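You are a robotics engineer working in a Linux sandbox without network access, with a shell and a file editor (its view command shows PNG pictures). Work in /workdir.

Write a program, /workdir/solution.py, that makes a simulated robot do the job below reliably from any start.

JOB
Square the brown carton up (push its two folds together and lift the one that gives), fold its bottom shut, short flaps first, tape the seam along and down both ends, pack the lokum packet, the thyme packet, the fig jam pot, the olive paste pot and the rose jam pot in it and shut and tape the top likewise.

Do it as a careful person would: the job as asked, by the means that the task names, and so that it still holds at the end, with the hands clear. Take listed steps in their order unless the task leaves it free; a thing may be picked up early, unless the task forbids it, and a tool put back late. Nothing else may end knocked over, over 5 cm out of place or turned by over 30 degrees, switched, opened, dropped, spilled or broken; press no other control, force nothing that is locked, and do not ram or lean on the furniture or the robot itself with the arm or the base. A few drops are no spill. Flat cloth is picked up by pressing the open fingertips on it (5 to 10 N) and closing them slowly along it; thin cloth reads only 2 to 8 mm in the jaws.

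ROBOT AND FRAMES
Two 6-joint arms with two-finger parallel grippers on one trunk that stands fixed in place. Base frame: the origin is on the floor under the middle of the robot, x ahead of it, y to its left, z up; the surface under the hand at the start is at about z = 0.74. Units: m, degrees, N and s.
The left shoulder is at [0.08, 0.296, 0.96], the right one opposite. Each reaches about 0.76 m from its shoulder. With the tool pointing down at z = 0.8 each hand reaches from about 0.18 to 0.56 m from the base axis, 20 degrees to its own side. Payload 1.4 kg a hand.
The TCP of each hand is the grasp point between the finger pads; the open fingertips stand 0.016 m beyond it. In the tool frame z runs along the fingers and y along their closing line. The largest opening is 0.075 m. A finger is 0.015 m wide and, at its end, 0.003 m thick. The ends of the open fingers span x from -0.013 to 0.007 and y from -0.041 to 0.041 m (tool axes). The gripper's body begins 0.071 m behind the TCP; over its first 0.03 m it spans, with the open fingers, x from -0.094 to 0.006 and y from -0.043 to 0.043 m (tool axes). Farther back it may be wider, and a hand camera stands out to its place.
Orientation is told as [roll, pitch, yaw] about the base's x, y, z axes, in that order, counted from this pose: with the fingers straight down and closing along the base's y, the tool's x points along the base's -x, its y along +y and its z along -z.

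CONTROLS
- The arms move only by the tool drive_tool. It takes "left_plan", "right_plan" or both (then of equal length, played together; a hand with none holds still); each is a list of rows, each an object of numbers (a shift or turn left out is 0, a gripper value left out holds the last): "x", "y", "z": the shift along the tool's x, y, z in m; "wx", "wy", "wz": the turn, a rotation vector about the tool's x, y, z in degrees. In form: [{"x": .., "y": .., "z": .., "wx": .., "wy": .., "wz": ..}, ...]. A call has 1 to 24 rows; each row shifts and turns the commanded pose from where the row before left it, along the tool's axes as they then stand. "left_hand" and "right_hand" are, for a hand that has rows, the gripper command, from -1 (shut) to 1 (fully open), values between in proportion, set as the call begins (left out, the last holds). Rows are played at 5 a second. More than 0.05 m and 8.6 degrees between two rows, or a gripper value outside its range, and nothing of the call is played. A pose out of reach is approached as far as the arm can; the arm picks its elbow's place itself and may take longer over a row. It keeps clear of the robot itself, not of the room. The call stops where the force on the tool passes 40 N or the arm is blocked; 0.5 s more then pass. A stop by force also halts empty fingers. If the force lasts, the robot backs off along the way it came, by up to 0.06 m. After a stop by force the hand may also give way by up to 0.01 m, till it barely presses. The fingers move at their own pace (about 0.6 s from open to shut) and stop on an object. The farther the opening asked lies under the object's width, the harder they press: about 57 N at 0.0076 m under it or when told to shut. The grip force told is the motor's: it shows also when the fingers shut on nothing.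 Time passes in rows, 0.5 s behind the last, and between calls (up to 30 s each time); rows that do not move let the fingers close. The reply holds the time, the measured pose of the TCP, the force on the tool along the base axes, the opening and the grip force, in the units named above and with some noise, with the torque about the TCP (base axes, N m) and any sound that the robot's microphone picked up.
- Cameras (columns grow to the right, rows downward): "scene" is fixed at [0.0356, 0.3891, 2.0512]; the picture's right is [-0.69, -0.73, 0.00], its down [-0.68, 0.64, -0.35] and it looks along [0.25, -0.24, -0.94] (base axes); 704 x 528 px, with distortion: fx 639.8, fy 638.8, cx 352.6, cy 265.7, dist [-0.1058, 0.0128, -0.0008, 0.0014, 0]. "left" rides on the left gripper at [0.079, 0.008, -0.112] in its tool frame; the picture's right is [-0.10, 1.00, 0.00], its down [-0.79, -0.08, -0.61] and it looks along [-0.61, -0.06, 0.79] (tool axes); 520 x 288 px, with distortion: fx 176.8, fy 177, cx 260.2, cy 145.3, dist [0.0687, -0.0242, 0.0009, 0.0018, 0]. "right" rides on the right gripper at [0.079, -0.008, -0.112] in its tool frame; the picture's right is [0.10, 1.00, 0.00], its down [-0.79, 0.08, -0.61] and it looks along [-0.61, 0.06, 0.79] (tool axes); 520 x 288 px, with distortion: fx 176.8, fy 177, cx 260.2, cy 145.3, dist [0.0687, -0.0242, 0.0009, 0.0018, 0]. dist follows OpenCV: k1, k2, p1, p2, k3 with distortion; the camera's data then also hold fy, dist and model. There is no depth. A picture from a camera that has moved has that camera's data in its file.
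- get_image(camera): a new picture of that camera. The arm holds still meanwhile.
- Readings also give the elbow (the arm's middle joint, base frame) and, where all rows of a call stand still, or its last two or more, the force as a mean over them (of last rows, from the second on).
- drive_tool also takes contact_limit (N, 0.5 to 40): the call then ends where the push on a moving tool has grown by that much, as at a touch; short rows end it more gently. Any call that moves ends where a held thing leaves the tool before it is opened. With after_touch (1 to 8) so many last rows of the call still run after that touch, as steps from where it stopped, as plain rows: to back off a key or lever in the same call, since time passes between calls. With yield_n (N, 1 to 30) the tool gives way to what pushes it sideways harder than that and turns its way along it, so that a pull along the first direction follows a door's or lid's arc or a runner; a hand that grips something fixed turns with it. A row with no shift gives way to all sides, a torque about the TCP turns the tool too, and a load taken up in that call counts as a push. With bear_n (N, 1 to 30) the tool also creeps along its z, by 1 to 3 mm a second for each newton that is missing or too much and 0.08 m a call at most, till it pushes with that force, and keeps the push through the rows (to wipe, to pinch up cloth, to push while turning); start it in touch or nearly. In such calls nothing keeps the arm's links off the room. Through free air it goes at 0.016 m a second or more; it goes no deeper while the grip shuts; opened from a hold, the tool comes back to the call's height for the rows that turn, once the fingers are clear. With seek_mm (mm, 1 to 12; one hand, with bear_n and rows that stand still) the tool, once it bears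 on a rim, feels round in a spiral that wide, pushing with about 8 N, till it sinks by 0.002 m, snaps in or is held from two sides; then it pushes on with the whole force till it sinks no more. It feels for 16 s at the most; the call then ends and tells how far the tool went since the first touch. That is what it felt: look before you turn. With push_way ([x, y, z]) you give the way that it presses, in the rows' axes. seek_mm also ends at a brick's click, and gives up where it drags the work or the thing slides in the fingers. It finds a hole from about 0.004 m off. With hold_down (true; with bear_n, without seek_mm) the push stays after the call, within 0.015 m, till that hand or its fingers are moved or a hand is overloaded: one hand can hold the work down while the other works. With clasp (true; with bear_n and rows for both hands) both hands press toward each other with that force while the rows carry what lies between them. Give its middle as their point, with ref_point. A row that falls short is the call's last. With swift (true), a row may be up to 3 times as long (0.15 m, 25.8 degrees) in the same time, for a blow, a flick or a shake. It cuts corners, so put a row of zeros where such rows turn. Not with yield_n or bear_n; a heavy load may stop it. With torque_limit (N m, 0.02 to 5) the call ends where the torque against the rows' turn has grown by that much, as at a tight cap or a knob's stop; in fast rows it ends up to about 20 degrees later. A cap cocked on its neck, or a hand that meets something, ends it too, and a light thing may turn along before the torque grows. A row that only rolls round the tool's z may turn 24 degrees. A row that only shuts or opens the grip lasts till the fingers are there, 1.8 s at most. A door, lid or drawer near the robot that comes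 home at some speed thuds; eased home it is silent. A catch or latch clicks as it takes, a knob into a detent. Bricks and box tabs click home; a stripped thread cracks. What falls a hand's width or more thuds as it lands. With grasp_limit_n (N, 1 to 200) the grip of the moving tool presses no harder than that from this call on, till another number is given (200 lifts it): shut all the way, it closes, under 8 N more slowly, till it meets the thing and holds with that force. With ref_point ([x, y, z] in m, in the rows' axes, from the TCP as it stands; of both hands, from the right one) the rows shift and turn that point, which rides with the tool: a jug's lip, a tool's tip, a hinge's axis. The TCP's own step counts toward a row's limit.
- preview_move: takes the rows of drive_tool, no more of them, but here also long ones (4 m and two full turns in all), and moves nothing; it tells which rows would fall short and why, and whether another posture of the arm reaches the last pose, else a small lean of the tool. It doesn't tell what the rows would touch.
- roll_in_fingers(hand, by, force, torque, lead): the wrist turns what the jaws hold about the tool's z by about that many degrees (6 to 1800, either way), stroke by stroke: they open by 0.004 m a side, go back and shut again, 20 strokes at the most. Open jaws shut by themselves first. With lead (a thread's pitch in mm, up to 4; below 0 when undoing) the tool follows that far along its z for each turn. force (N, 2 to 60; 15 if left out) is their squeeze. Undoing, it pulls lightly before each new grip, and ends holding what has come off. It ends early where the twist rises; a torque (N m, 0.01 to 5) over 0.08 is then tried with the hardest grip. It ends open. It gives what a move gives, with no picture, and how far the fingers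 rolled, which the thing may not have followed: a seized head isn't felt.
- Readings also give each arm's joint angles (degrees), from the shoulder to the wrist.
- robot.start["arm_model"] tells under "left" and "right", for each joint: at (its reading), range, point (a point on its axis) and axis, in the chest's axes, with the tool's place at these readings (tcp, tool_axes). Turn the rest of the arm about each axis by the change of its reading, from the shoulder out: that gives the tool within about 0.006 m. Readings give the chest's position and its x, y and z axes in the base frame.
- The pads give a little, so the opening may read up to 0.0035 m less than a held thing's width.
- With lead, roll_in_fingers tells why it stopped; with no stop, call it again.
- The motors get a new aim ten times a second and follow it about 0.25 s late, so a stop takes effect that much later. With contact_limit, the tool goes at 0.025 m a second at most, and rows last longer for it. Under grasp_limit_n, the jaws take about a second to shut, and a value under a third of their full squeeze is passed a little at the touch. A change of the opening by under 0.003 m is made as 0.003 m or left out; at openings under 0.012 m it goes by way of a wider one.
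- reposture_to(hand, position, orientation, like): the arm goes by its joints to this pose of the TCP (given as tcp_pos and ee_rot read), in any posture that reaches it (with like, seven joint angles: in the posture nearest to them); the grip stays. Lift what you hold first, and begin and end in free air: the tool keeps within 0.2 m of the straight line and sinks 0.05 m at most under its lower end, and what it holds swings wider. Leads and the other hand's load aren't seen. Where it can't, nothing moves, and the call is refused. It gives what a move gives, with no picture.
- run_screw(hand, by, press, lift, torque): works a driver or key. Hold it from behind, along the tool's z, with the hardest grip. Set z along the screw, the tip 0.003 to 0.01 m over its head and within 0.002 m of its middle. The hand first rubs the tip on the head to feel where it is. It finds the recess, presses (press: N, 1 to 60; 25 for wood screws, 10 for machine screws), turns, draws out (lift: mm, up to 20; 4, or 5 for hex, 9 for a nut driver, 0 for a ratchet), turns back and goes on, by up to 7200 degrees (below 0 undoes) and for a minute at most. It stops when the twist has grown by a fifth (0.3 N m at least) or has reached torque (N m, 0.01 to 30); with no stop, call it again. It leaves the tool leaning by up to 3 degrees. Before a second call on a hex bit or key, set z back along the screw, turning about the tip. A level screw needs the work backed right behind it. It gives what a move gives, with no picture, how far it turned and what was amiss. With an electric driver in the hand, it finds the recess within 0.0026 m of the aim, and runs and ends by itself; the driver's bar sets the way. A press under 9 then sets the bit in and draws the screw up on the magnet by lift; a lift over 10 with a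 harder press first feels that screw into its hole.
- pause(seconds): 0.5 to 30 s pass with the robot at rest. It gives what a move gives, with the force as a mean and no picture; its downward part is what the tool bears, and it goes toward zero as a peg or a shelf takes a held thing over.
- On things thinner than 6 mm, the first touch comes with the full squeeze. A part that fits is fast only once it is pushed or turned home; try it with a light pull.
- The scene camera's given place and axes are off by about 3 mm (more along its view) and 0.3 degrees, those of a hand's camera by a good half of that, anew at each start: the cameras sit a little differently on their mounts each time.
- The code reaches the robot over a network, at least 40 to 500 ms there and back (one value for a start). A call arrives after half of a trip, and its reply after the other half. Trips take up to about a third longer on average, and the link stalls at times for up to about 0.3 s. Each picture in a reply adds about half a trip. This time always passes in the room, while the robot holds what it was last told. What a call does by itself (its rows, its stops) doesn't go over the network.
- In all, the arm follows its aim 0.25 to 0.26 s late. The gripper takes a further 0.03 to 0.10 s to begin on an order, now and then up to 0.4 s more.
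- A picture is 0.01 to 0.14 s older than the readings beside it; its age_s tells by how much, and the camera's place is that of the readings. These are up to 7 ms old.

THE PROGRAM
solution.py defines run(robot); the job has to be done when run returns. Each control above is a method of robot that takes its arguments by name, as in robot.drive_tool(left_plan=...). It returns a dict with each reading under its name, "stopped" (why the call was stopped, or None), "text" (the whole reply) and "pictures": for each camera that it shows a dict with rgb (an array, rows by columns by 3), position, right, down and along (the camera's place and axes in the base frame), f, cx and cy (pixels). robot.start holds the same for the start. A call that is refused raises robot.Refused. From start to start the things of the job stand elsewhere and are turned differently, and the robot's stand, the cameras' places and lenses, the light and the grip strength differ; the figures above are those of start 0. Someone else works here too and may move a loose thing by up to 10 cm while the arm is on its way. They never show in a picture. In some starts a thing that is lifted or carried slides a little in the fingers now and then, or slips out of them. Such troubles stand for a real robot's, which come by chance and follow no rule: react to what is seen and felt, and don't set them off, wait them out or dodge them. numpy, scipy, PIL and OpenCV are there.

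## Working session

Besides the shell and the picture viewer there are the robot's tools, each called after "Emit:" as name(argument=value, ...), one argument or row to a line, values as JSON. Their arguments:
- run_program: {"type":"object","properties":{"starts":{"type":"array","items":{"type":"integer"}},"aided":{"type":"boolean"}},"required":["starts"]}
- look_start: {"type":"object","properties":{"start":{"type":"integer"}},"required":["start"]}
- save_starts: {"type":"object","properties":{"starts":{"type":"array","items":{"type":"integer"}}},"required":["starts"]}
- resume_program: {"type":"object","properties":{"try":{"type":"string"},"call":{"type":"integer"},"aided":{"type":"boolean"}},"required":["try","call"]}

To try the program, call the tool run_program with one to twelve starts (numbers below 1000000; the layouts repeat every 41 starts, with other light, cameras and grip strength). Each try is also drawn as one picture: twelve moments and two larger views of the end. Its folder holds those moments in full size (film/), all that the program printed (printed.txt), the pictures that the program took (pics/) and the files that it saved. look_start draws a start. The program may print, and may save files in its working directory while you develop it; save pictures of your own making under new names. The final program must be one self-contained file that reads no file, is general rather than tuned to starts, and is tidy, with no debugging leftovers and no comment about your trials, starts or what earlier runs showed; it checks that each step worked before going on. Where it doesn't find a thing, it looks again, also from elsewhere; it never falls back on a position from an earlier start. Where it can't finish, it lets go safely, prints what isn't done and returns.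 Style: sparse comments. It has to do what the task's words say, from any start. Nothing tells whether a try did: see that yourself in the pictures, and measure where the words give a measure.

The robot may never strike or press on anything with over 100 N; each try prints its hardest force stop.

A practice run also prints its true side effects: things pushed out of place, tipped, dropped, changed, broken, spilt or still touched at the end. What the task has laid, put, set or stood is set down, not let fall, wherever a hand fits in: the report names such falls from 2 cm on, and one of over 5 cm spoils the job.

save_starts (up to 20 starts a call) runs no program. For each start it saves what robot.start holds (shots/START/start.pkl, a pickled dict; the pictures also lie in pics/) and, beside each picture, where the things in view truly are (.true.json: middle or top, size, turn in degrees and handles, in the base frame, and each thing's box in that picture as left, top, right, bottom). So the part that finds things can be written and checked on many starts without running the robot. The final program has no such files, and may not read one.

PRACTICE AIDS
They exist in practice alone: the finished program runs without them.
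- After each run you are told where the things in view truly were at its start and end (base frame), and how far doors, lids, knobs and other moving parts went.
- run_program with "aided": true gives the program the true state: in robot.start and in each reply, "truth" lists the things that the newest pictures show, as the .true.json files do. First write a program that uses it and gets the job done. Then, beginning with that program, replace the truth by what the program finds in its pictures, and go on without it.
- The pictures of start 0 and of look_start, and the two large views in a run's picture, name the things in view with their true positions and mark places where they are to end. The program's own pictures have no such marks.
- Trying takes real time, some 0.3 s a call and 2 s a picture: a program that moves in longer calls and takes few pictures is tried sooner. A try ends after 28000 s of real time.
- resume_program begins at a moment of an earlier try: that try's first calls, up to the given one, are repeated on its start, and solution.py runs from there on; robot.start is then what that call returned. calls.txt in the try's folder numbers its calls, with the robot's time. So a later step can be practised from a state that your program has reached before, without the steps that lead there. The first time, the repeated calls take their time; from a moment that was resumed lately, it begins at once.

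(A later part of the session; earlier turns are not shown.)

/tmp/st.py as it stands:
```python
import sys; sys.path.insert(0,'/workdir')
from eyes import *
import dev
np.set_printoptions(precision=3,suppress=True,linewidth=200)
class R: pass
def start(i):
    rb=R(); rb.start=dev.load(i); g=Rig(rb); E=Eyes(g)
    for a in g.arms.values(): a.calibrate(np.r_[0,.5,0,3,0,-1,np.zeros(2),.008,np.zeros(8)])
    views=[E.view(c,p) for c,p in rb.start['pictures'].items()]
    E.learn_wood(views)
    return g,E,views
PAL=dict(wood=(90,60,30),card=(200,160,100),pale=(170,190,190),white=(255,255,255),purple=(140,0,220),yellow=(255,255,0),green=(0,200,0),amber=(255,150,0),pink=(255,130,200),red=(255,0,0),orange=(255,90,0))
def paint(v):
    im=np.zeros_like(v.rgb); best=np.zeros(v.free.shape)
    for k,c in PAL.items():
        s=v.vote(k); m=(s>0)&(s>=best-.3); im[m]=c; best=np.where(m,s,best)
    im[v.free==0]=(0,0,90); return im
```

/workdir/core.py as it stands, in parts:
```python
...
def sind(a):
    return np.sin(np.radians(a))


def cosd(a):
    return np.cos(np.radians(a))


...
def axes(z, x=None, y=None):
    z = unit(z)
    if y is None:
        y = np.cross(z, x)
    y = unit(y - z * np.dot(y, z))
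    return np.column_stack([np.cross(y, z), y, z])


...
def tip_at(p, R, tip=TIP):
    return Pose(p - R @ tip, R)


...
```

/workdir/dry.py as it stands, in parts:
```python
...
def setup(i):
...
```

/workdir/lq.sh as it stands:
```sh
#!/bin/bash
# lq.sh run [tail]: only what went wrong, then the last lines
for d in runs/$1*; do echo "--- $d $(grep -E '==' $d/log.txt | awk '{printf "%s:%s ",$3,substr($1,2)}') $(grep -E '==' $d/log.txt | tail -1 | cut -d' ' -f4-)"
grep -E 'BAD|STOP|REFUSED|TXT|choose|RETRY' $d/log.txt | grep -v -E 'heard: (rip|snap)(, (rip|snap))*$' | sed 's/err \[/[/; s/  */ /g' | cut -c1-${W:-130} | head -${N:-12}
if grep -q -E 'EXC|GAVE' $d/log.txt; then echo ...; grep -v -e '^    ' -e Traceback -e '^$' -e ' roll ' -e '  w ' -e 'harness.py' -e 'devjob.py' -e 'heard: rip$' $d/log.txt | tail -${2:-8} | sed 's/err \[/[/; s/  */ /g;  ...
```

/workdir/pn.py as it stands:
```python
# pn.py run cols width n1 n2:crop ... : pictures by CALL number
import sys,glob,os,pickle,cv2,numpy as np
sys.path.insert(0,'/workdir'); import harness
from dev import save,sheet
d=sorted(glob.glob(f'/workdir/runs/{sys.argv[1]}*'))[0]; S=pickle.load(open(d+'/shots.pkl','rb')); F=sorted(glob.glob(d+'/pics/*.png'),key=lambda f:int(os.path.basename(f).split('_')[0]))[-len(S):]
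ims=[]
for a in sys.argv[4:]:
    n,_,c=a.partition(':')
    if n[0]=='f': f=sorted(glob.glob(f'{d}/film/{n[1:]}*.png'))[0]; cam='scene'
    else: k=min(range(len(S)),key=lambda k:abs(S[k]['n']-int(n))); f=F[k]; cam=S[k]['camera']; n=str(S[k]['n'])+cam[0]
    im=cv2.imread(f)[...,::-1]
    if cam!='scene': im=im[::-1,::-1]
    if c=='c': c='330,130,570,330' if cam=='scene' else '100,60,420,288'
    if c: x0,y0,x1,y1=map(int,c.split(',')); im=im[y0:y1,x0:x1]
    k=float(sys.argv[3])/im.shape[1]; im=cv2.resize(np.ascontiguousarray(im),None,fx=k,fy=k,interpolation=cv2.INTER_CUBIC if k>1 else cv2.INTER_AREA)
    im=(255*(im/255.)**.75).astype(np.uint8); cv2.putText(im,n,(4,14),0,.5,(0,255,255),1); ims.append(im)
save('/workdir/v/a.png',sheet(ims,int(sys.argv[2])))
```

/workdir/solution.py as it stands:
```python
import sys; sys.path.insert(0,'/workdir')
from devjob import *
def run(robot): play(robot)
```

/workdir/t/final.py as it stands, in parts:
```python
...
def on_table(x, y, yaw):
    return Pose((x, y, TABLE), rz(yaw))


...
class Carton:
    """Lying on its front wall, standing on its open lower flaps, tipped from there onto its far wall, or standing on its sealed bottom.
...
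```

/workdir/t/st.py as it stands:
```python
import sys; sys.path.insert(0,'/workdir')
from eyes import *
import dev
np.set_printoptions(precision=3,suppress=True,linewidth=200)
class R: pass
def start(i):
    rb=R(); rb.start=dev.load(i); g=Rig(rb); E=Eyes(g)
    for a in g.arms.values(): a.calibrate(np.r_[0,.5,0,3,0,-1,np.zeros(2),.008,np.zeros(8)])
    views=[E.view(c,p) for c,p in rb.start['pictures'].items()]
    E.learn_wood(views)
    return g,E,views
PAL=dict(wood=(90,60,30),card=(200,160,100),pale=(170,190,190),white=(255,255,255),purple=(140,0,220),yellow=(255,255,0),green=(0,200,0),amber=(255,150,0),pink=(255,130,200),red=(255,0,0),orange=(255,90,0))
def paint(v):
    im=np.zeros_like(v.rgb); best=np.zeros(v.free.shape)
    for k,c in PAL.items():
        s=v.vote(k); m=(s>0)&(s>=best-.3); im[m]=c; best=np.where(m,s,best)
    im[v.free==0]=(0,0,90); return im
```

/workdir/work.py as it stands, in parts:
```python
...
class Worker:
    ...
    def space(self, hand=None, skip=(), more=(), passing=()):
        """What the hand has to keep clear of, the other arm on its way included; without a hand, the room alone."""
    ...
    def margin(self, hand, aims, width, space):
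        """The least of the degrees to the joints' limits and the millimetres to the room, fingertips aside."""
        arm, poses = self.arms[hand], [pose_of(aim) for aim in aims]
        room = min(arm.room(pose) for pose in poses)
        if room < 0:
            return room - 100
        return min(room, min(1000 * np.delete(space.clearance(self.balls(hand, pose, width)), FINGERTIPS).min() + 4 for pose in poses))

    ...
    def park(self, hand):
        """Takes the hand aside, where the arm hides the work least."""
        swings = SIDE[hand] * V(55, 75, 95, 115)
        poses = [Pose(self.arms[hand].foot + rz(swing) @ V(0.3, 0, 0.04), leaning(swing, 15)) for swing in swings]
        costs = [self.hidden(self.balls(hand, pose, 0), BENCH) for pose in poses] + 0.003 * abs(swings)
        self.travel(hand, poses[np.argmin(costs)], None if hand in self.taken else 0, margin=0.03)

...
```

```bash
cd /workdir; N=14 W=200 ./lq.sh 083 14 | grep -v 'would meet the other arm.*snap'; grep -h pinch runs/083*/log.txt; sed -n '/== 4/,$p' runs/083_start32/log.txt | grep -v '^ ' | cut -c1-170 | head -20
```

```text
--- runs/083_start28 0:61 1:80 2:216 3:273 4:345 5:450 6:494 7:642 8:670 9:752 10:862 11:913  t=1622 cpu=89 real=2359 rss=502
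#751 see bend_long s(418 -76 47.3) 93 45,90,90,90 [-1, 3] [1. 1.] BAD s(417 -73 47.9) 93 59,90,88,90 
#765 STOP stopped in row 7 (right hand): the held thing left the tool; the commanded pose is now the measured one
#768 RETRY what the hand held has slipped out tape:464/take_gun:332/lift:102/move:62/move:50/move:359 s(418 -76 47.3) 93 45,88,53,90 [('red tape gun', [526, -524, 769], 38.0, 0)]
--- runs/083_start29 0:61 1:82 2:142 3:198 4:269 5:381 6:444 7:587 8:618 9:699 10:784 11:828  t=1335 cpu=81 real=2010 rss=495
--- runs/083_start30 0:64 1:82 2:167 3:223 4:295 5:402 6:447 7:592 8:620 9:703 10:787 11:834  t=1356 cpu=83 real=2054 rss=497
--- runs/083_start31 0:60 1:106 2:179 3:237 4:304 5:407 6:455 7:601 8:631 9:711 10:796 11:840  t=1559 cpu=82 real=2360 rss=501
--- runs/083_start32 0:63 1:82 2:202 3:259 4:332  t=598 cpu=48 real=838 rss=495
#332 choose (-0.05, 35, 1) [(-9, 35, 20), (-9, 17, 5), (-2, 17, 5), (5, 17, 5), (10, 17, 11), (14, 17, 5), (17, 17, 5), (18, 17, 5), (18, 74, 20)] [-56. 85. 14. 78. 56. 98.]
#335 RETRY the right hand cannot get there tape:464/take_gun:323/slide_gun:209/slide:191/approach:80/approach:101 o(426 -87 56.0) 87 46,89,53,88 []
#345 choose (-0.05, 35, 1) [(-9, 35, 20), (-9, 17, 5), (-2, 17, 5), (5, 17, 5), (10, 17, 11), (14, 17, 5), (17, 17, 5), (18, 17, 5), (18, 74, 20)] [-56. 85. 14. 78. 56. 98.]
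#348 RETRY the right hand cannot get there tape:464/take_gun:323/slide_gun:209/slide:191/approach:80/approach:101 - []
#358 choose (-0.05, 35, 1) [(-9, 35, 20), (-9, 17, 5), (-2, 17, 5), (5, 17, 5), (10, 17, 11), (14, 17, 5), (17, 17, 5), (18, 17, 5), (18, 74, 20)] [-56. 85. 14. 78. 56. 98.]
#361 RETRY the right hand cannot get there tape:464/take_gun:323/slide_gun:209/slide:191/approach:80/approach:101 - []
#371 choose (-0.05, 35, 1) [(-9, 35, 20), (-9, 17, 5), (-2, 17, 5), (5, 17, 5), (10, 17, 11), (14, 17, 5), (17, 17, 5), (18, 17, 5), (18, 74, 20)] [-56. 85. 14. 78. 56. 98.]
#374 RETRY the right hand cannot get there tape:464/take_gun:323/slide_gun:209/slide:191/approach:80/approach:101 - []
...
#357 over o(426 -85 56.0) 88 46,92,45,97 true o(426 -87 56.0) 87 46,89,53,88
#358 recovered
#358 choose (-0.05, 35, 1) [(-9, 35, 20), (-9, 17, 5), (-2, 17, 5), (5, 17, 5), (10, 17, 11), (14, 17, 5), (17, 17, 5), (18, 17, 5), (18, 74, 20)] [-56. 85. 14. 78. 56. 98.]
#361 RETRY the right hand cannot get there tape:464/take_gun:323/slide_gun:209/slide:191/approach:80/approach:101 - []
#370 over o(427 -83 56.1) 88 47,92,44,97 true o(426 -87 56.0) 87 46,89,53,88
#371 recovered
#371 choose (-0.05, 35, 1) [(-9, 35, 20), (-9, 17, 5), (-2, 17, 5), (5, 17, 5), (10, 17, 11), (14, 17, 5), (17, 17, 5), (18, 17, 5), (18, 74, 20)] [-56. 85. 14. 78. 56. 98.]
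#374 RETRY the right hand cannot get there tape:464/take_gun:323/slide_gun:209/slide:191/approach:80/approach:101 - []
#374 EXC f.space(hand, (name, *along)), cost=lambda option: 0.1 * abs(option[1])))
 work.py 101, in approach
core.Trouble: the right hand cannot get there
The above exception was the direct cause of the following exception:
 steps.py 752, in do
core.Trouble: the right hand cannot get there
--- runs/083_start33 0:60 1:79 2:177 3:235 4:304 5:412 6:460 7:610 8:639 9:719 10:812 11:861  t=1349 cpu=82 real=2091 rss=496
#718 see bend_long s(419 -82 45.9) 93 44,90,90,90 [-6, 5] [1. 1.] BAD s(414 -78 46.4) 93 86,90,88,90 
#742 see hold_flaps s(419 -82 45.9) 93 44,88,53,90 [-5, 4] [-0. 0.] BAD s(414 -79 45.9) 93 77,90,52,90 
--- runs/083_start35 0:61 1:81 2:181 3:238 4:377 5:476 6:521 7:669 8:701 9:781 10:864 11:926  t=1544 cpu=88 real=2301 rss=506
#297 see fold_back_flap o(420 -83 54.6) 87 -2,94,53,92 [0, -2] [-0. -0.] BAD o(420 -85 54.5) 87 1,90,2,90 
#301 see fold_back_flap o(420 -83 54.6) 87 -2,94,53,92 [1, -5] [-0. 1.] BAD o(421 -89 54.2) 88 -3,90,3,90 
#307 see bend_long o(419 -84 54.5) 87 -2,98,53,97 [1, -2] [-0. 0.] BAD o(420 -86 54.0) 88 -1,98,6,99 
#330 see fold_back_flap o(418 -87 54.0) 87 -2,90,53,90 [1, -2] [0. 1.] BAD o(419 -89 54.0) 88 1,90,2,90 
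#334 see fold_back_flap o(418 -87 54.0) 87 -2,90,53,90 [1, -5] [-0. 1.] BAD o(419 -92 53.9) 88 -3,90,-1,90 
#341 see bend_long o(418 -87 54.1) 87 -2,94,53,94 [-1, 0] [-0. 2.] BAD o(418 -87 53.7) 89 -1,96,1,97 
#902 STOP stopped in row 1 (left hand): the held thing left the tool; the commanded pose is now the measured one
--- runs/083_start36 0:60 1:81 2:154 3:211 4:283 5:389 6:437 7:590 8:619 9:696 10:784 11:834  t=1481 cpu=81 real=2239 rss=492
#695 see bend_long s(414 -81 46.1) 93 44,90,90,91 [-6, 4] [ 0. -1.] BAD s(407 -76 46.3) 91 58,90,88,90 
#332 == 4 t=598 cpu=48 real=838 rss=495
#332 choose (-0.05, 35, 1) [(-9, 35, 20), (-9, 17, 5), (-2, 17, 5), (5, 17, 5), (10, 17, 11), (14, 17, 5), (17, 17, 5), (18, 17, 5), (18, 74, 20)] [-56.  85.  14.  78.  5
#335 RETRY the right hand cannot get there tape:464/take_gun:323/slide_gun:209/slide:191/approach:80/approach:101 o(426 -87 56.0) 87 46,89,53,88 []
#344 over o(425 -86 55.9) 88 46,92,45,97 true o(426 -87 56.0) 87 46,89,53,88
#345 recovered
#345 choose (-0.05, 35, 1) [(-9, 35, 20), (-9, 17, 5), (-2, 17, 5), (5, 17, 5), (10, 17, 11), (14, 17, 5), (17, 17, 5), (18, 17, 5), (18, 74, 20)] [-56.  85.  14.  78.  5
#348 RETRY the right hand cannot get there tape:464/take_gun:323/slide_gun:209/slide:191/approach:80/approach:101 - []
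#357 over o(426 -85 56.0) 88 46,92,45,97 true o(426 -87 56.0) 87 46,89,53,88
#358 recovered
#358 choose (-0.05, 35, 1) [(-9, 35, 20), (-9, 17, 5), (-2, 17, 5), (5, 17, 5), (10, 17, 11), (14, 17, 5), (17, 17, 5), (18, 17, 5), (18, 74, 20)] [-56.  85.  14.  78.  5
#361 RETRY the right hand cannot get there tape:464/take_gun:323/slide_gun:209/slide:191/approach:80/approach:101 - []
#370 over o(427 -83 56.1) 88 47,92,44,97 true o(426 -87 56.0) 87 46,89,53,88
#371 recovered
#371 choose (-0.05, 35, 1) [(-9, 35, 20), (-9, 17, 5), (-2, 17, 5), (5, 17, 5), (10, 17, 11), (14, 17, 5), (17, 17, 5), (18, 17, 5), (18, 74, 20)] [-56.  85.  14.  78.  5
#374 RETRY the right hand cannot get there tape:464/take_gun:323/slide_gun:209/slide:191/approach:80/approach:101 - []
#374 EXC f.space(hand, (name, *along)), cost=lambda option: 0.1 * abs(option[1])))
core.Trouble: the right hand cannot get there

The above exception was the direct cause of the following exception:
```

```bash
cd /workdir; grep -E 'loc tape|front' runs/083_start32/log.txt | head -3; grep -h 'loc tape' runs/08[013]*/log.txt | grep -E '^#[56][0-9] ' | cut -d' ' -f4-7 | tr '\n' ';'; cat dry.py; ls shots | wc -l
```

```text
#60 loc tape  (537 -656 28.0) err (-4 6 -0.8)  
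#63 front 266 rear 634 flat (473 -361 -34.0) l(473 -362 -34.1) 2
#326 note crease front o(425 -87 56.2) 88 79,90,87,89 1
 (564 -542 -7.0); (611 -584 11.0); (508 -664 17.0); (465 -622 6.0); (449 -563 0.0); (525 -665 16.0); (599 -459 3.0); (538 -419 5.0); (599 -459 3.0); (569 -612 18.0); (565 -592 10.0); (486 -554 -2.0); (487 -501 -5.0); (542 -485 -7.0); (558 -606 11.0); (611 -584 11.0); (556 -521 7.0); (484 -504 6.0); (511 -554 4.0); (509 -519 25.0); (537 -656 28.0); (456 -643 2.0); (563 -562 6.0); (534 -519 8.0);import sys,os; sys.path.insert(0,'/workdir'); sys.path.insert(0,'/workdir/t')
from devjob import *
import dev, lay
WIDTH=dict(bend_long=.0025,stand_up=.0025,take_flap=.0025,slide_tray=.002,slide_gun=.022,take_gun=.022,take_good=.044)
class Fake:
    class Refused(Exception): pass
    def __init__(s,st=34):
        s.start=dev.load(st); s.t=0; s.job=None; s.seen={}
        s.cmd={h:Pose(s.start[h+'_tcp_pos'],Rotation.from_euler('xyz',s.start[h+'_ee_rot'],degrees=True).as_matrix()@DOWN) for h in SIDE}; s.w={h:.075 for h in SIDE}
    def rep(s):
        r={'stopped':None,'text':'','pictures':{},'time':s.t}
        for h in SIDE:
            q,m=solve(h,s.cmd[h]); a=s.job.arms[h]
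            r[h+'_tcp_pos']=s.cmd[h].p; r[h+'_ee_rot']=Rotation.from_matrix(s.cmd[h].R@DOWN).as_euler('xyz',degrees=True)
            r[h+'_joint angles']=list(np.insert(q,2,0)); r[h+'_gripper_width']=s.w[h]; r[h+'_ft_force']=[0,0,0]; r[h+'_grip_force']=9
        return r
    def say(s,kind,*a):
        key=(kind,who()); s.seen[key]=min(s.seen.get(key,(999,)),(a[0],*map(str,a[1:])))
    def drive_tool(s,**a):
        for h in SIDE:
            for r in a.get(h+'_plan',[]): s.cmd[h]=s.cmd[h]@Pose([r.get(k,0) for k in 'xyz'],turn([r.get('w'+k,0) for k in 'xyz']))
            if h+'_hand' in a:
                s.w[h]=(a[h+'_hand']+1)*.0375
                if s.w[h]==0 and 'grasp_limit_n' in a: s.w[h]=next((WIDTH[k] for k in who().split('/')[::-1] if k in WIDTH),0)
        s.t+=.7+.2*len(a.get('left_plan') or a.get('right_plan'))
        return s.rep()
    def reposture_to(s,**a): return s.rep()
    def pause(s,seconds): s.t+=seconds; return s.rep()
_move=Rig.move
def move(g,left=None,right=None,**k):
    f=g.robot.r; job=f.job
    ways={h:(w if isinstance(w,list) else [w]) for h,w in (('left',left),('right',right)) if w is not None}
    for i in range(len(next(iter(ways.values())))):
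        P={h:pose_of(ways[h][i]) if h in ways else g.arms[h].aim.pose for h in SIDE}; B={h:job.balls(h,P[h],k.get('grip',{}).get(h)) for h in SIDE}
        d=Space([(Pose((9,9,9)),V(0,0,0))],B['left']).clearance(B['right']).min()
        for h in ways:
            r=g.arms[h].room(P[h])
            if r<4: f.say('TIGHT'+h[0],round(r),g.arms[h].solve(P[h]).round(),mm(job.carton.frame.inv()@P[h]@TIP),xyw(job.carton.place))
            for nm,bx in (('TRUNK',TRUNK),('LEAF',job.things['leaflet'])):
                d=Space(bx).clearance(B[h])
                if d.min()<.006: f.say(nm+h[0],mm(d.min()),d.argmin(),mm(B[h][d.argmin(),:3]),mm(job.carton.frame.inv()@P[h]@TIP))
    out=_move(g,left,right,**k)
    if (d:=cmd_gap(job))[0]<28: f.say('ARMS',*d,[x.lineno for x in inspect.stack(0) if x.filename.endswith('steps.py')][:1])
    for h in ways:
        a=g.arms[h]; a.q=a.wanted.copy(); a.lag*=0
    return out
Dry.check_tape=lambda s:s.carton.flaps['front']>75; Dry.find_goods=lambda *a:[]
def setup(i):
    if '_' in str(i):
        f=Fake(34); job=begin(f,Dry); f.job=job; old=restore(i,'0')[0]
        for k in 'front rear things carton places homes ground'.split(): setattr(job,k,getattr(old,k))
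        job.eyes.scene=old.eyes.scene; job.plan_spots(); return job
    i=int(i)
    f=Fake(i); job=begin(f,Dry); f.job=job; l=lay.L[i]; F,goods=lay.layout(i); c=dev.truth(i).get('brown carton')
    job.front=job_front=float(np.clip(l['table'][0],.15,.32)) if l['table'][0]<.4 else l['leaflet'][0]-.42
    lf=l['leaflet'] if l['leaflet'][1]<0 else V(.68,-.17,0); gun=l['gun'] if l['gun'][1]<0 and abs(wrap(l['gun'][2]))<40 else V(job.front+.27,lf[1]-.35,10); gun[2]=wrap(gun[2])
    flat=V(*(V(*c['centre'])+rz(c['yaw'])@V(.07,0,0))[:2],wrap(c['yaw']+90)) if c else V(job.front+.2,lf[1]-.03,-100)
    job.things={'table':[TOP],'leaflet':leaflet_boxes(lf)}; job.rear=lf[0]+(lf[1]+.08)*np.tan(np.radians(lf[2]))
    job.carton=flat_carton(flat); job.places={'tape gun':gun,'tray':place_of(F),**{k:place_of(p) for k,p in goods.items()}}; job.homes={}
    job.ground=np.float32((GRID[...,0]>job.front)&(GRID[...,1]<max(lf[1]+.61,.3))&(GRID[...,1]>lf[1]-.62))*2-1
    job.plan_spots(); return job
def flush(job):
    for k,v in job.robot.r.seen.items(): print('  ',*k,*v)
    job.robot.r.seen.clear()
if __name__=='__main__':
    Rig.move=move; os.makedirs('/tmp/dry',exist_ok=True); os.chdir('/tmp/dry'); open('log.txt','w')
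    for i in sys.argv[2:]:
        job=setup(i); print('layout',i,'front',mm(job.front),'rear',mm(job.rear))
        for h in SIDE: job.park(h)
        for k in [int(c,16) for c in sys.argv[1]]:
            t=time.time(); before=job.places['tray']
            try: getattr(job,STEPS[k])()
            except Trouble as e: flush(job); print('  TROUBLE',STEPS[k],e,[f.name for f in traceback.extract_tb(e.__traceback__)][1:]); break
            flush(job)
            if k==1 and before is not job.places['tray']: print('   tray',xyw(before),xyw(job.places['tray']))
            if time.time()-t>12: print('   slow',STEPS[k],round(time.time()-t))
        print('   time',round(job.robot.t))
40
```

```bash
cd /workdir; cat > t/g2.py <<'E'
import sys; sys.path.insert(0,'/workdir')
from dry import *
os.makedirs('/tmp/dry',exist_ok=True); os.chdir('/tmp/dry')
job=setup('083_start32'); job.park('left'); job.park('right'); job.carton=Carton('open',[.426,-.087,56,87,46,89,53,88])
g=job.places['tape gun']; print(g); space=job.space('right',('tape gun',))
def grip(along,lean,flip,tilt): 
    return tip_at(V(along,-.023,.011),rx(tilt)@axes(V(sind(lean),0,-cosd(lean)),x=flip*X))
for flip in (-1,1):
  for tilt in (0,-15,-30):
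    print(flip,tilt,[[round(job.margin('right',[on_table(*g)@grip(a,l,flip,tilt)+z*Z for z in (0,.06)],.06,space)) for l in (10,25,35,45,55)] for a in (-.05,-.08,-.11,-.135)])
E
python t/g2.py
```

```text
[ 0.533 -0.65  27.25 ]
-1 0 [[-129, -118, -112, -109, -109], [-124, -115, -110, -109, -109], [-120, -113, -109, -109, -109], [-117, -112, -109, -109, -109]]
-1 -15 [[1, 11, 14, 16, -2], [6, 13, 15, 16, -2], [10, 14, 16, 16, -2], [12, 15, 16, 16, -2]]
-1 -30 [[16, 15, 13, 10, -3], [16, 15, 13, 10, -3], [16, 15, 13, 10, -3], [16, 15, 13, 10, -3]]
1 0 [[-116, -109, -109, -109, -109], [-114, -109, -109, -109, -109], [-112, -109, -109, -109, -111], [-111, -109, -109, -110, -114]]
1 -15 [[11, 14, 9, -9, -26], [13, 15, 9, -9, -26], [15, 15, 9, -9, -26], [15, 15, 9, -9, -26]]
1 -30 [[12, 7, -4, -20, -36], [12, 7, -4, -20, -36], [12, 7, -4, -20, -36], [12, 7, -4, -20, -36]]
```

```bash
cd /workdir; sed -n 1,299p steps.py; cat t/lay.py
```

```text
from table import *

# ---------------------------------------------------------------- the job

def finger_at(point, R, width):
    """The pose that has the end of the lower finger at the point."""
    return tip_at(point, R, V(-0.001, -np.sign(R[2, 1]) * (width / 2 + 0.002), 0.016))


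def flap_push(hinge, tool, angle, force=0, gap=0, radius=0.058, along=0, way=1):
    """The fingertips on a flap, to fold it in (way 1) or out (way -1). One that leans out is first pushed level."""
    face = hinge @ Pose(ry(angle) @ V(0, 0, FLAP), ry(max(angle, 0) if way > 0 else angle))
    return Aim(tip_at(face @ V(-CARD / 2 - way * (0.0065 + gap), along, radius - FLAP), tool), way * force * face.R[:, 0])


def flap_grip(carton, along, lean, flip):
    """The tool pinching the front flap."""
    flap = carton.hinge('front') @ Pose(R=ry(carton.flaps['front'] if carton.flaps['front'] > 12 else -3))
    return flap @ tip_at(V(-CARD / 2, along, FLAP - 0.025), rx(lean) @ rz(90 * flip) @ DOWN)


def gun_at(frame, y, z, lean, tilt=0):
    """The gun with its roller over the seam, its handle leaning the way it goes."""
    R = ry(tilt) @ -np.column_stack([V(0, sind(lean), cosd(lean)), V(0, cosd(lean), -sind(lean)), X])
    return frame @ Pose(V(0, y, z) - R @ ROLLER, R)


SIDE_GRIPS = {'left': (0.05, -45, -1), 'right': (-0.05, 40, 1)}
FLAP_GRIPS = {'left': list(product((0, 0.03), range(-60, -19, 10), [-1])), 'right': list(product((-0.04, 0, 0.04), range(-40, 41, 10), (1, -1)))}
MISHAPS = (Trouble, LookupError, ValueError, cv2.error)
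OTHER = {'left': 'right', 'right': 'left'}
SHORT = {'left': 'near', 'right': 'far'}
# Across and along the carton, and the hand's lean.
SLOTS = {'thyme packet': (0.029, 0.054, 3), 'lokum packet': (-0.029, 0.051, 3), 'fig jam pot': (0, -0.02, 15),
         'rose jam pot': (0.03, -0.064, 30), 'olive paste pot': (-0.03, -0.064, 30)}


class Job(Tidier):
    ledge = 0.0045

    def pin(self):
        """Pins the edge of the flat carton's lower layer, which stands out a little. False if the finger missed it."""
        def at(x, z):
            point = self.carton.frame @ V(x, 0.068, z)
            slope = np.clip((point[0] - 0.188) / 0.185, 0.3, 0.53)
            return finger_at(point, self.carton.frame.R @ axes(V(slope, 0, -np.sqrt(1 - slope ** 2)), x=Y), 0.002)

        def height():
            return (self.left.pose @ finger_at(V(0, 0, 0), self.left.pose.R, 0.002).inv()).p[2] - TABLE

        self.approach('left', [0], lambda _: [at(-0.135, 0.045)], 0, self.see)
        self.reach('left', at(-0.14, 0.015))
        self.move('left', at(-0.138, 0), Aim(at(-0.138, 0), -10 * Z), speed=0.03, wait=1)
        table = height()
        z = table + 0.005
        self.move('left', Aim(at(-0.138, 0), -Z), at(-0.136, z), at(-0.123, z), speed=0.03, wait=1)
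        hs = [height() - table]
        while height() < table + self.ledge and z < table + 0.016:
            z += 0.0012
            self.move('left', at(-0.122, z), wait=1)
            hs.append(height() - table)
        self.move('left', at(-0.114, z), speed=0.03, wait=1)
        hs.append(height() - table)
        self.move('left', Aim(at(-0.114, z - 0.003), 2 * self.carton.frame.R[:, 0] - 10 * Z), speed=0.03, wait=1)
        layers = round((height() - table) / CARD)
        self.note('pin', table, *hs, height() - table)
        self.ledge -= 0.0013 * np.sign(layers - 1)
        return layers == 1

    def open_flat(self):
        """Lifts the far fold while the lower layer is pinned, and bends the walls well past square."""
        def under(y, z):
            return finger_at(frame @ V(-0.105, y, z), frame.R @ rz(np.interp(y, (-0.12, 0), (0, 15))) @ axes(Y - Z, x=-X), 0.075)

        def lift(angle, force):
            normal = V(0, sind(angle), cosd(angle))
            return Aim(under(*(V(0, -0.03, 0.0035) + 0.123 * V(0, -cosd(angle), sind(angle)) - 0.005 * normal)[1:]), force * frame.R @ normal)

        frame = self.carton.frame
        self.travel('right', under(-0.2, 0.06), 0.075)
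        if pinned := self.pin():
            frame = self.carton.frame
            self.move('right', under(-0.2, 0.06), under(-0.195, 0.014), speed=0.08)
            self.move('right', Aim(under(-0.19, 0), -Z), Aim(under(-0.158, 0), frame.R[:, 1] - 0.5 * Z), speed=0.03, wait=1)
            self.move('right', *[lift(angle, 2) for angle in (8, 17, 30)], speed=0.03)
            self.move('right', *[lift(angle, 2.5) for angle in range(45, 121, 15)], speed=0.06, wait=8)
            self.move('right', lift(100, 1), lift(80, 1), lift(60, 0), lift(40, 0), lift(40, 0).pose + frame.R @ V(-0.02, -0.05, 0.05), speed=0.07)
            self.carton = self.carton.but(angle=55, keep='front')
        pose = self.left.aim.pose
        self.move('left', pose, pose + frame.R @ V(-0.012, 0, 0.02), pose + frame.R @ V(-0.05, 0.04, 0.1), speed=0.1)
        self.see(loose=['angle'] if pinned else [])

    def stand_up(self):
        """Hooks the upper flap of the lying carton, pinches it and stands the carton up by it."""
        def at(frame, point, pitch, width=0):
            R = ry(pitch) @ axes(V(cosd(3), sind(3), 0), y=-Z)
            return frame @ tip_at(point + 0.026 * ry(pitch)[:, 0], R, V(-0.003, width / 2, 0.016))

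        def hook(pitch, raised=0, width=0.05, shift=(-0.05, 0, -0.008)):
            edge = self.carton.hinge('back') @ V(-CARD / 2, 0, FLAP)
            point = tall * X + ry(raised) @ V(-tall, 0, edge[2] - TABLE)
            return at(on_table(*edge[:2], self.carton.place[2]), point + shift, pitch, width)

        tall = WALL + 2 * FLAP
        goal = on_table(self.fold_spot[0] + 0.025, self.fold_spot[1], 0)
        pitch = self.approach('right', range(25, 44, 3), lambda pitch: [hook(pitch)], 0.05, self.see, cost=float, ample=5)
        self.reach('right', hook(pitch))
        self.move('right', hook(pitch, shift=-0.008 * Z), speed=0.06)
        self.move('right', hook(pitch, 3, 0.022, 0), hook(25, 12, 0.022, 0), speed=0.07, grip={'right': 0.022})
        self.move('right', start := hook(25, 20, 0, 0), speed=0.07, grip={'right': 0}, wait=1, grasp_limit_n=200)
        if self.right.width < 0.001:
            raise Trouble('the flap of the lying carton is not to be taken')
        end = at(goal, tall * Z, 84)
        upright = Carton('open', [*place_of(goal), self.carton.angle, 0, 0, 0, 0])
        self.or_else = [self.carton]
        self.carton = upright.but(upright.place + (goal.p + 0.018 * X - upright.hinge('back').p) * V(1, 1, 0))
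        self.move('right', *[start.toward(end, t) + (0.008 + 0.03 * sind(180 * t) + 0.012 * (t < 1)) * Z for t in (0.25, 0.5, 0.75, 1)], wait=1)
        self.move('right', Aim(end, -1.0 * Z), speed=0.04, wait=1)
        self.move('right', end + 0.002 * Z, wait=1, grip={'right': 0.012})
        self.rig.jaws('right', 0.045)
        self.move('right', end + V(-0.015, 0, 0.045), end + V(-0.04, -0.15, 0.04))
        self.see(loose=['angle'])

    def square_up(self):
        for _ in range(9):
            if self.carton.stance != 'lying':
                return
            if self.carton.angle < 40:
                self.place_flat()
                self.open_flat()
            else:
                self.park('left')
                self.stand_up()
        raise Trouble('the flat carton does not open')

    def flap_aims(self, goal, grip):
        poses = [flap_grip(self.carton.but(place), *grip) for place in (self.carton.place, self.carton.place if goal is None else goal)]
        return [back(poses[0], 0.025) + 0.03 * Z, *poses, back(poses[1], 0.025) + 0.03 * Z]

    def take_flap(self, hand, grips, goal=None):
        """Pinches the front flap, in a way that reaches the goal too."""
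        aims = partial(self.flap_aims, goal)
        for _ in range(3):
            grip = self.approach(hand, grips, aims, 0.04, self.see, cost=lambda grip: 0.1 * abs(grip[1]) + 100 * abs(grip[0]))
            self.move(hand, *aims(grip)[:2], speed=0.08)
            if self.rig.jaws(hand, 0, 40) > 0.001:
                self.move(hand, Aim(aims(grip)[1], -1.5 * Z))
                return grip
            self.leave_flap(hand)
        raise Trouble('the front flap is not to be taken')

    def leave_flap(self, hand):
        pose = self.arms[hand].aim.pose
        self.move(hand, pose)
        self.rig.jaws(hand, 0.035)
        self.move(hand, back(pose, 0.025) + 0.03 * Z, speed=0.1)

    def lead(self, hand, grip, goal):
        """Slides the carton to a place by the flap that the hand holds."""
        way = [self.carton.but(place) for place in np.linspace(self.carton.place, goal, 4)]
        self.follow(0.09, **{hand: [Aim(flap_grip(carton, *grip), -1.5 * Z) for carton in way[1:] + way[-1:]]})
        self.carton = way[-1]

    def is_at(self, place, slack=1):
        miss = place - self.carton.place
        return np.hypot(*miss[:2]) < 0.01 * slack and abs(miss[2]) < 3 * slack

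    def shift(self, goal, slack=1):
        """Slides the standing carton to a place, with as many grips as that takes."""
        def handy(choice):
            hand, aims = choice[1], partial(self.flap_aims, self.carton.place + choice[0] * miss)
            return max(self.margin(hand, aims(grip), 0.04, self.space(skip=['carton'])) for grip in FLAP_GRIPS[hand])

        for attempt in range(6):
            if self.is_at(goal, slack + 0.3 * attempt):
                return
            miss = goal - self.carton.place
            share, hand = max(product((1, 0.5, 0.25), SIDE), key=lambda choice: min(handy(choice), 10))
            stage = self.carton.place + share * miss
            self.park(OTHER[hand])
            self.lead(hand, self.take_flap(hand, FLAP_GRIPS[hand], stage), stage)
            self.leave_flap(hand)
            self.see('scene', hand)
        raise Trouble('the carton does not get to its place')

    def fold_short(self, hand):
        """Pushes a short flap in with both open fingers, which squares the walls too, and creases it."""
        def push(angle, force=0, gap=0):
            hinge = square.hinge(wall)
            lean, spin = np.interp(angle, (0, 120, 150), ((45, 34, 27), (32, 25, 24))[hand == 'right']), (3, 8)[hand == 'right']
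            tool = turn(SIDE[hand] * spin * hinge.R @ ry(angle)[:, 0]) @ hinge.R @ leaning(0, lean)
            radius, along = np.interp(angle, (0, 90), (0.051, 0.058)), -SIDE[hand] * np.interp(angle, (30, 75), (0.012, 0.002))
            return flap_push(hinge, tool, angle, force, gap, radius, along)

        wall = SHORT[hand]
        for _ in range(3):
            square, start = self.carton.but(angle=90, keep='front'), np.clip(self.carton.flaps[wall] - 15, 0, 40)
            gap = 0.025 + 0.1 * max(0, cosd(self.carton.angle) / sind(self.carton.angle)) * (hand == 'right')
            self.travel(hand, push(start, 0, gap), 0.075)
            self.move(hand, push(start, 0, gap - 0.02), push(start, 2), *[push(angle, 4.5) for angle in (15, 30, 45) if angle > start], speed=0.06)
            self.move(hand, *[push(angle, 4.5) for angle in range(60, 121, 15)], speed=0.06, grip={hand: 0.05})
            self.sweep({hand: push}, (130, 138, 144, 144), lambda _: 5, 7.5)
            self.note('crease', wall)
            self.robot.pause(seconds=15)
            self.move(hand, *map(push, (120, 100, 80)), push(50, 0, 0.02), push(50, 0, 0.02).pose + 0.03 * SIDE[hand] * square.frame.R[:, 1] + 0.04 * Z, speed=0.1)
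            self.carton = square.but(**{wall: 88})
            self.see(loose=['angle', wall])
            if self.carton.flaps[wall] > 70:
                return
        raise Trouble(f'the {wall} short flap does not stay folded')

    def bend_long(self, wall, most, lean, dwell):
        """Folds a long flap by its corner, pressing down so that the carton stays, and lets the crease set."""
        def at(angle, force=0, out=0):
            flap = self.carton.hinge(wall) @ Pose(R=ry(angle))
            return Aim(back(flap @ tip_at(V(-CARD / 2, 0.076 * side, 0.053), rx(-lean * side) @ rz(-90 * side) @ DOWN), out), -force * Z)

        side, rest = 1 if wall == 'front' else -1, 0.56 * most
        for _ in range(4):
            self.approach('left', [0], lambda _: [at(self.carton.flaps[wall], out=0.045)], 0.035, lambda: self.see('scene', 'left'))
            angle = self.carton.flaps[wall]
            self.move('left', at(angle, out=0.045), at(angle), speed=0.07, wait=1)
            if self.rig.jaws('left', 0, 200) > 0.001:
                self.move('left', at(angle, 7), *[at(step, 7) for step in range(most % 13, most + 1, 13) if step > angle], speed=0.06, spin=25)
                self.note('crease', wall)
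                self.robot.pause(seconds=dwell)
                self.move('left', at((most + rest) / 2, 4), at(angle := rest))
            self.rig.jaws('left', 0.03)
            self.move('left', at(angle, out=0.05), speed=0.08)
            self.carton = self.carton.but(**{wall: 0.92 * angle})
            self.see('scene', 'left', loose=[wall])
            if self.carton.flaps[wall] > rest - 12:
                return
        raise Trouble(f'the {wall} long flap does not bend')

    def fold_back_flap(self):
        """The right hand holds both short flaps down till the back flap lies on them."""
        def push(angle, force=0, gap=0):
            tool = self.carton.frame.R @ leaning(-145, 55) @ rz(-70)
            return flap_push(self.carton.hinge('back'), tool, angle, force, gap, np.interp(angle, (25, 88), (0.062, 0.049)), -0.005)

        def hold(up, force=0, aside=0):
            return Aim(self.carton.frame @ tip_at(V(-0.043 - 0.1 * max(up, 0), -aside, self.carton.rim + up), leaning(0, 14)), -force * Z)

        self.approach('right', [0], lambda _: [hold(0.085, aside=0.008)], 0.075, lambda: self.see('scene', 'right'))
        self.reach('right', hold(0.04, aside=0.008).pose, speed=0.08)
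        self.move('right', hold(0.012, 1), hold(-0.009, 3.5), speed=0.05)
        self.carton = self.carton.but(far=96, near=96)
        if self.carton.flaps['back'] < 18:
            self.bend_long('back', 52, 63, 1)
        start = self.carton.flaps['back']
        self.approach('left', [0], lambda _: [push(start - 2, 0, 0.02)], 0, lambda: self.see('scene', 'left'))
        self.move('left', push(start - 2, 0, 0.02), push(start), speed=0.05)
        angles = [angle for angle in (36, 50, 65, 78, 88, 88) if angle > start]
        if self.sweep({'left': push}, angles, lambda angle: np.interp(angle, (25, 55, 90), (0, 4, 6.5)), 10, {'right': hold(-0.009, 3.5)}):
            self.move('left', push(89, 10))
        self.note('crease', 'back')
        self.move('right', hold(0), hold(0.085), speed=0.1)
        self.carton = self.carton.but(back=89, far=90, near=90)
        self.park('right')
        self.robot.pause(seconds=6)
        self.move('left', push(75), push(50), push(35), push(30, 0, 0.03), speed=0.08)
        self.carton = self.carton.but(back=52)
        self.see('scene', 'left', loose=['back'])

    def press_back_flap(self):
        """Keeps the short flaps, which lie under the back flap, out of the front flap's way."""
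        def press(angle, force=0, up=0):
            point = V(0.028, -0.04, self.carton.rim + CARD + 0.042 * cosd(angle) / sind(angle) + up)
            return Aim(self.carton.frame @ tip_at(point, leaning(10, 17)), -force * Z)

        self.park('left')
        self.approach('right', [0], lambda _: [press(50, up=0.03)], 0, lambda: self.see('scene', 'right'))
        self.reach('right', press(50, up=0.008).pose)
        self.move('right', press(60, 1), press(75, 3), press(88, 6), speed=0.05)
        self.carton = self.carton.but(back=88, far=90, near=90)

    def fold_bottom_shorts(self):
        """One hand holds the carton by its front flap while the other folds."""
        if self.carton.flaps['far'] < 60:
            goal = self.carton.place + self.fold_spot - self.carton.but(angle=90, keep='front').place
            self.shift(goal, 10)
            self.lead('left', self.take_flap('left', [SIDE_GRIPS['left']]), goal)
            self.see()
            self.fold_short('right')
        if self.carton.flaps['near'] < 60:
            self.take_flap('right', [SIDE_GRIPS['right']])
            self.leave_flap('left')
            self.fold_short('left')
            self.leave_flap('right')

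    def fold_longs(self):
        self.shift(self.tape_spots[self.carton.stance])
        for _ in range(3):
            if self.carton.flaps['back'] < 42:
                self.park('left')
                self.fold_back_flap()
        if self.carton.flaps['back'] < 42:
            raise Trouble('the back long flap does not stay folded')
from st import *
from room import *
import pickle
REL={'lokum packet':(-.065,-.04),'thyme packet':(.055,-.04),'fig jam pot':(-.095,.038),'olive paste pot':(-.015,.038),'rose jam pot':(.065,.038)}
L=pickle.load(open('/workdir/layouts.pkl','rb'))
def layout(i):
    T=dev.truth(i)
    for k in GOODS:
        t=T.get(k)
        if t and 'centre' in t:
            F=on_table(*t['centre'][:2],t['yaw'])@Pose((-REL[k][0],-REL[k][1],0)); return F,{k:F@Pose((*REL[k],.004+GOODS[k][1][2])) for k in GOODS}
    return None,None
def leaning(az,lean): return rz(az)@ry(-lean)@DOWN
if __name__=='__main__':
  arm=Arm('left'); arm.calibrate(np.r_[0,.5,0,3,0,-1,np.zeros(2),.008,np.zeros(8)])
  for i in range(40):
    F,goods=layout(i)
    if F is None: print(i,'?'); continue
    left=dict(goods); out=[]
    while left:
        best={}
        for k,P in left.items():
            half=GOODS[k][1]; sp=Space([TOP,(F+.006*Z,V(.135,.075,.003))]+[(Q,GOODS[n][1]*(V(.85,.85,1) if GOODS[n][2] else 1)) for n,Q in left.items() if n!=k]); HB=hand_balls(2*half[1]+.014)
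            az0=heading(P.p-V(.06,.3,0)); yaw=heading(P.R[:,0])
            for az in (range(0,360,15) if GOODS[k][2] else [yaw+s+d for s in (0,180) for d in (-10,0,10)]):
              if abs(wrap(az-az0))>115: continue
              for side in (0,-15,15):
                for lean in range(0,61,5):
                    G=tip_at(P.p+(half[2]-.011)*Z,rz(az)@rx(side)@ry(-lean)@DOWN,V(-.003,0,.006))
                    if arm.room(G)>4 and sp.clearance(arm_balls(arm,arm.solve(G),HB)).min()>-.001:
                        best[k]=min(best.get(k,(99,)),(lean+abs(side)*.9,lean,side)); break
        if not best: out+=[k[:3]+':XX' for k in left]; break
        k=min(best,key=best.get); out.append(f'{k[:3]}:{best[k][1]}'+("'" if best[k][2] else '')); del left[k]
    print(i,(F.p[:2]*100).round(),round(heading(F.R[:,0])),*out)
```

```bash
cd /workdir; cat t/p1.py | cut -c1-200; python pn.py 083_start35 2 520 296:c 297 ; cp v/a.png v/b.png; python pn.py 083_start33 2 520 717:c 718; python -c "
import cv2,numpy as np
a,b=cv2.imread('v/b.png'),cv2.imread('v/a.png'); cv2.imwrite('v/a.png',np.vstack([a,b]))"
```

```text
import sys; sys.path.insert(0,'/workdir'); sys.path.insert(0,'/workdir/t')
from p0 import *
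import room, multiprocessing as mp
def cs(c): return f"{c.stance[0]}{xyw(c.place)} {c.angle:.0f}"+('' if c.stance=='lying' else ' '+','.join(f'{a:.0f}' for a in c.flaps.values()))
def cases(runs,flt=lambda s:True):
    return [(os.path.basename(d),s) for r in runs for d in sorted(glob.glob(f'/workdir/runs/{r}*')) if os.path.exists(d+'/sees.pkl') for s in pickle.load(open(d+'/sees.pkl','rb')) if s['true'] and flt
def isbad(c,t):
    d=c.state-t.state; f=abs(d[4:])*(np.minimum(c.state[4:],t.state[4:])<V(999,78,999,78))
    return np.hypot(*d[:2])>.013 or abs(d[2])>4 or abs(d[3])>6 or (f>10).any()
def one(a):
    (run,s),mode=a; views=load_views(run,s['ns']); t=Carton(*s['true']); p=Carton(*s['pred']); rng=np.random.default_rng(s['ns'][0])
    if p.stance!=t.stance: return None
    if s['who'].endswith('tape') or 'turn_over' in s['who'] and p.stance=='open': s=dict(s,loose=()); p=p.but(front=90,back=90,near=90,far=90)
    if mode=='move':
        a=rng.uniform(0,360); p=p.but(p.place+V(cosd(a),sind(a),0)*rng.uniform(.04,.1)+V(0,0,rng.uniform(-20,20)))
    if mode=='flap':
        p=p.but(**{w:(0 if t.flaps[w]>35 else 52 if w in('front','back') else 88) for w in s['loose'] if w in WALLS})
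    t0=time.process_time(); c=room.find_carton(views,[p]+[Carton(*o) for o in s.get('or_else',[])],s['loose'])
    if c: c.misfit=[np.mean([x for v in views if (e:=edge_terms(v,Boxes(c.plates()),.0015)) for x in e[4]])]
    return run,s,c,t,time.process_time()-t0,p
def evaluate(C,mode,show=14):
    cv2.setNumThreads(1)
    with mp.Pool(2) as P: R=[r for r in P.map(one,[(c,mode) for c in C],4) if r]
    B=[r for r in R if r[2] is None or isbad(r[2],r[3])]
    print(mode,len(B),'bad of',len(R),'cpu %.2f'%np.mean([r[4] for r in R]))
    for run,s,c,t,_,p in B[:show]: print(' ',run[:3]+run[9:],s['ns'][-1],len(s['ns']),s['who'].split('/')[-1][:10],cs(t),'|',c and cs(c),c and np.round(c.misfit,2))
    G=np.array([r[2].misfit for r in R if r[2] and not isbad(r[2],r[3])]); print('  good',np.percentile(G,[0,2,10,50],axis=0).T.round(2).tolist())
    return R
if __name__=='__main__':
    C=cases(['069','072'])
    for mode in sys.argv[1:]:
        evaluate([c for c in C if mode!='flap' or set(c[1]['loose'])&set(WALLS)][::3 if mode=='move' else 1],mode)
```

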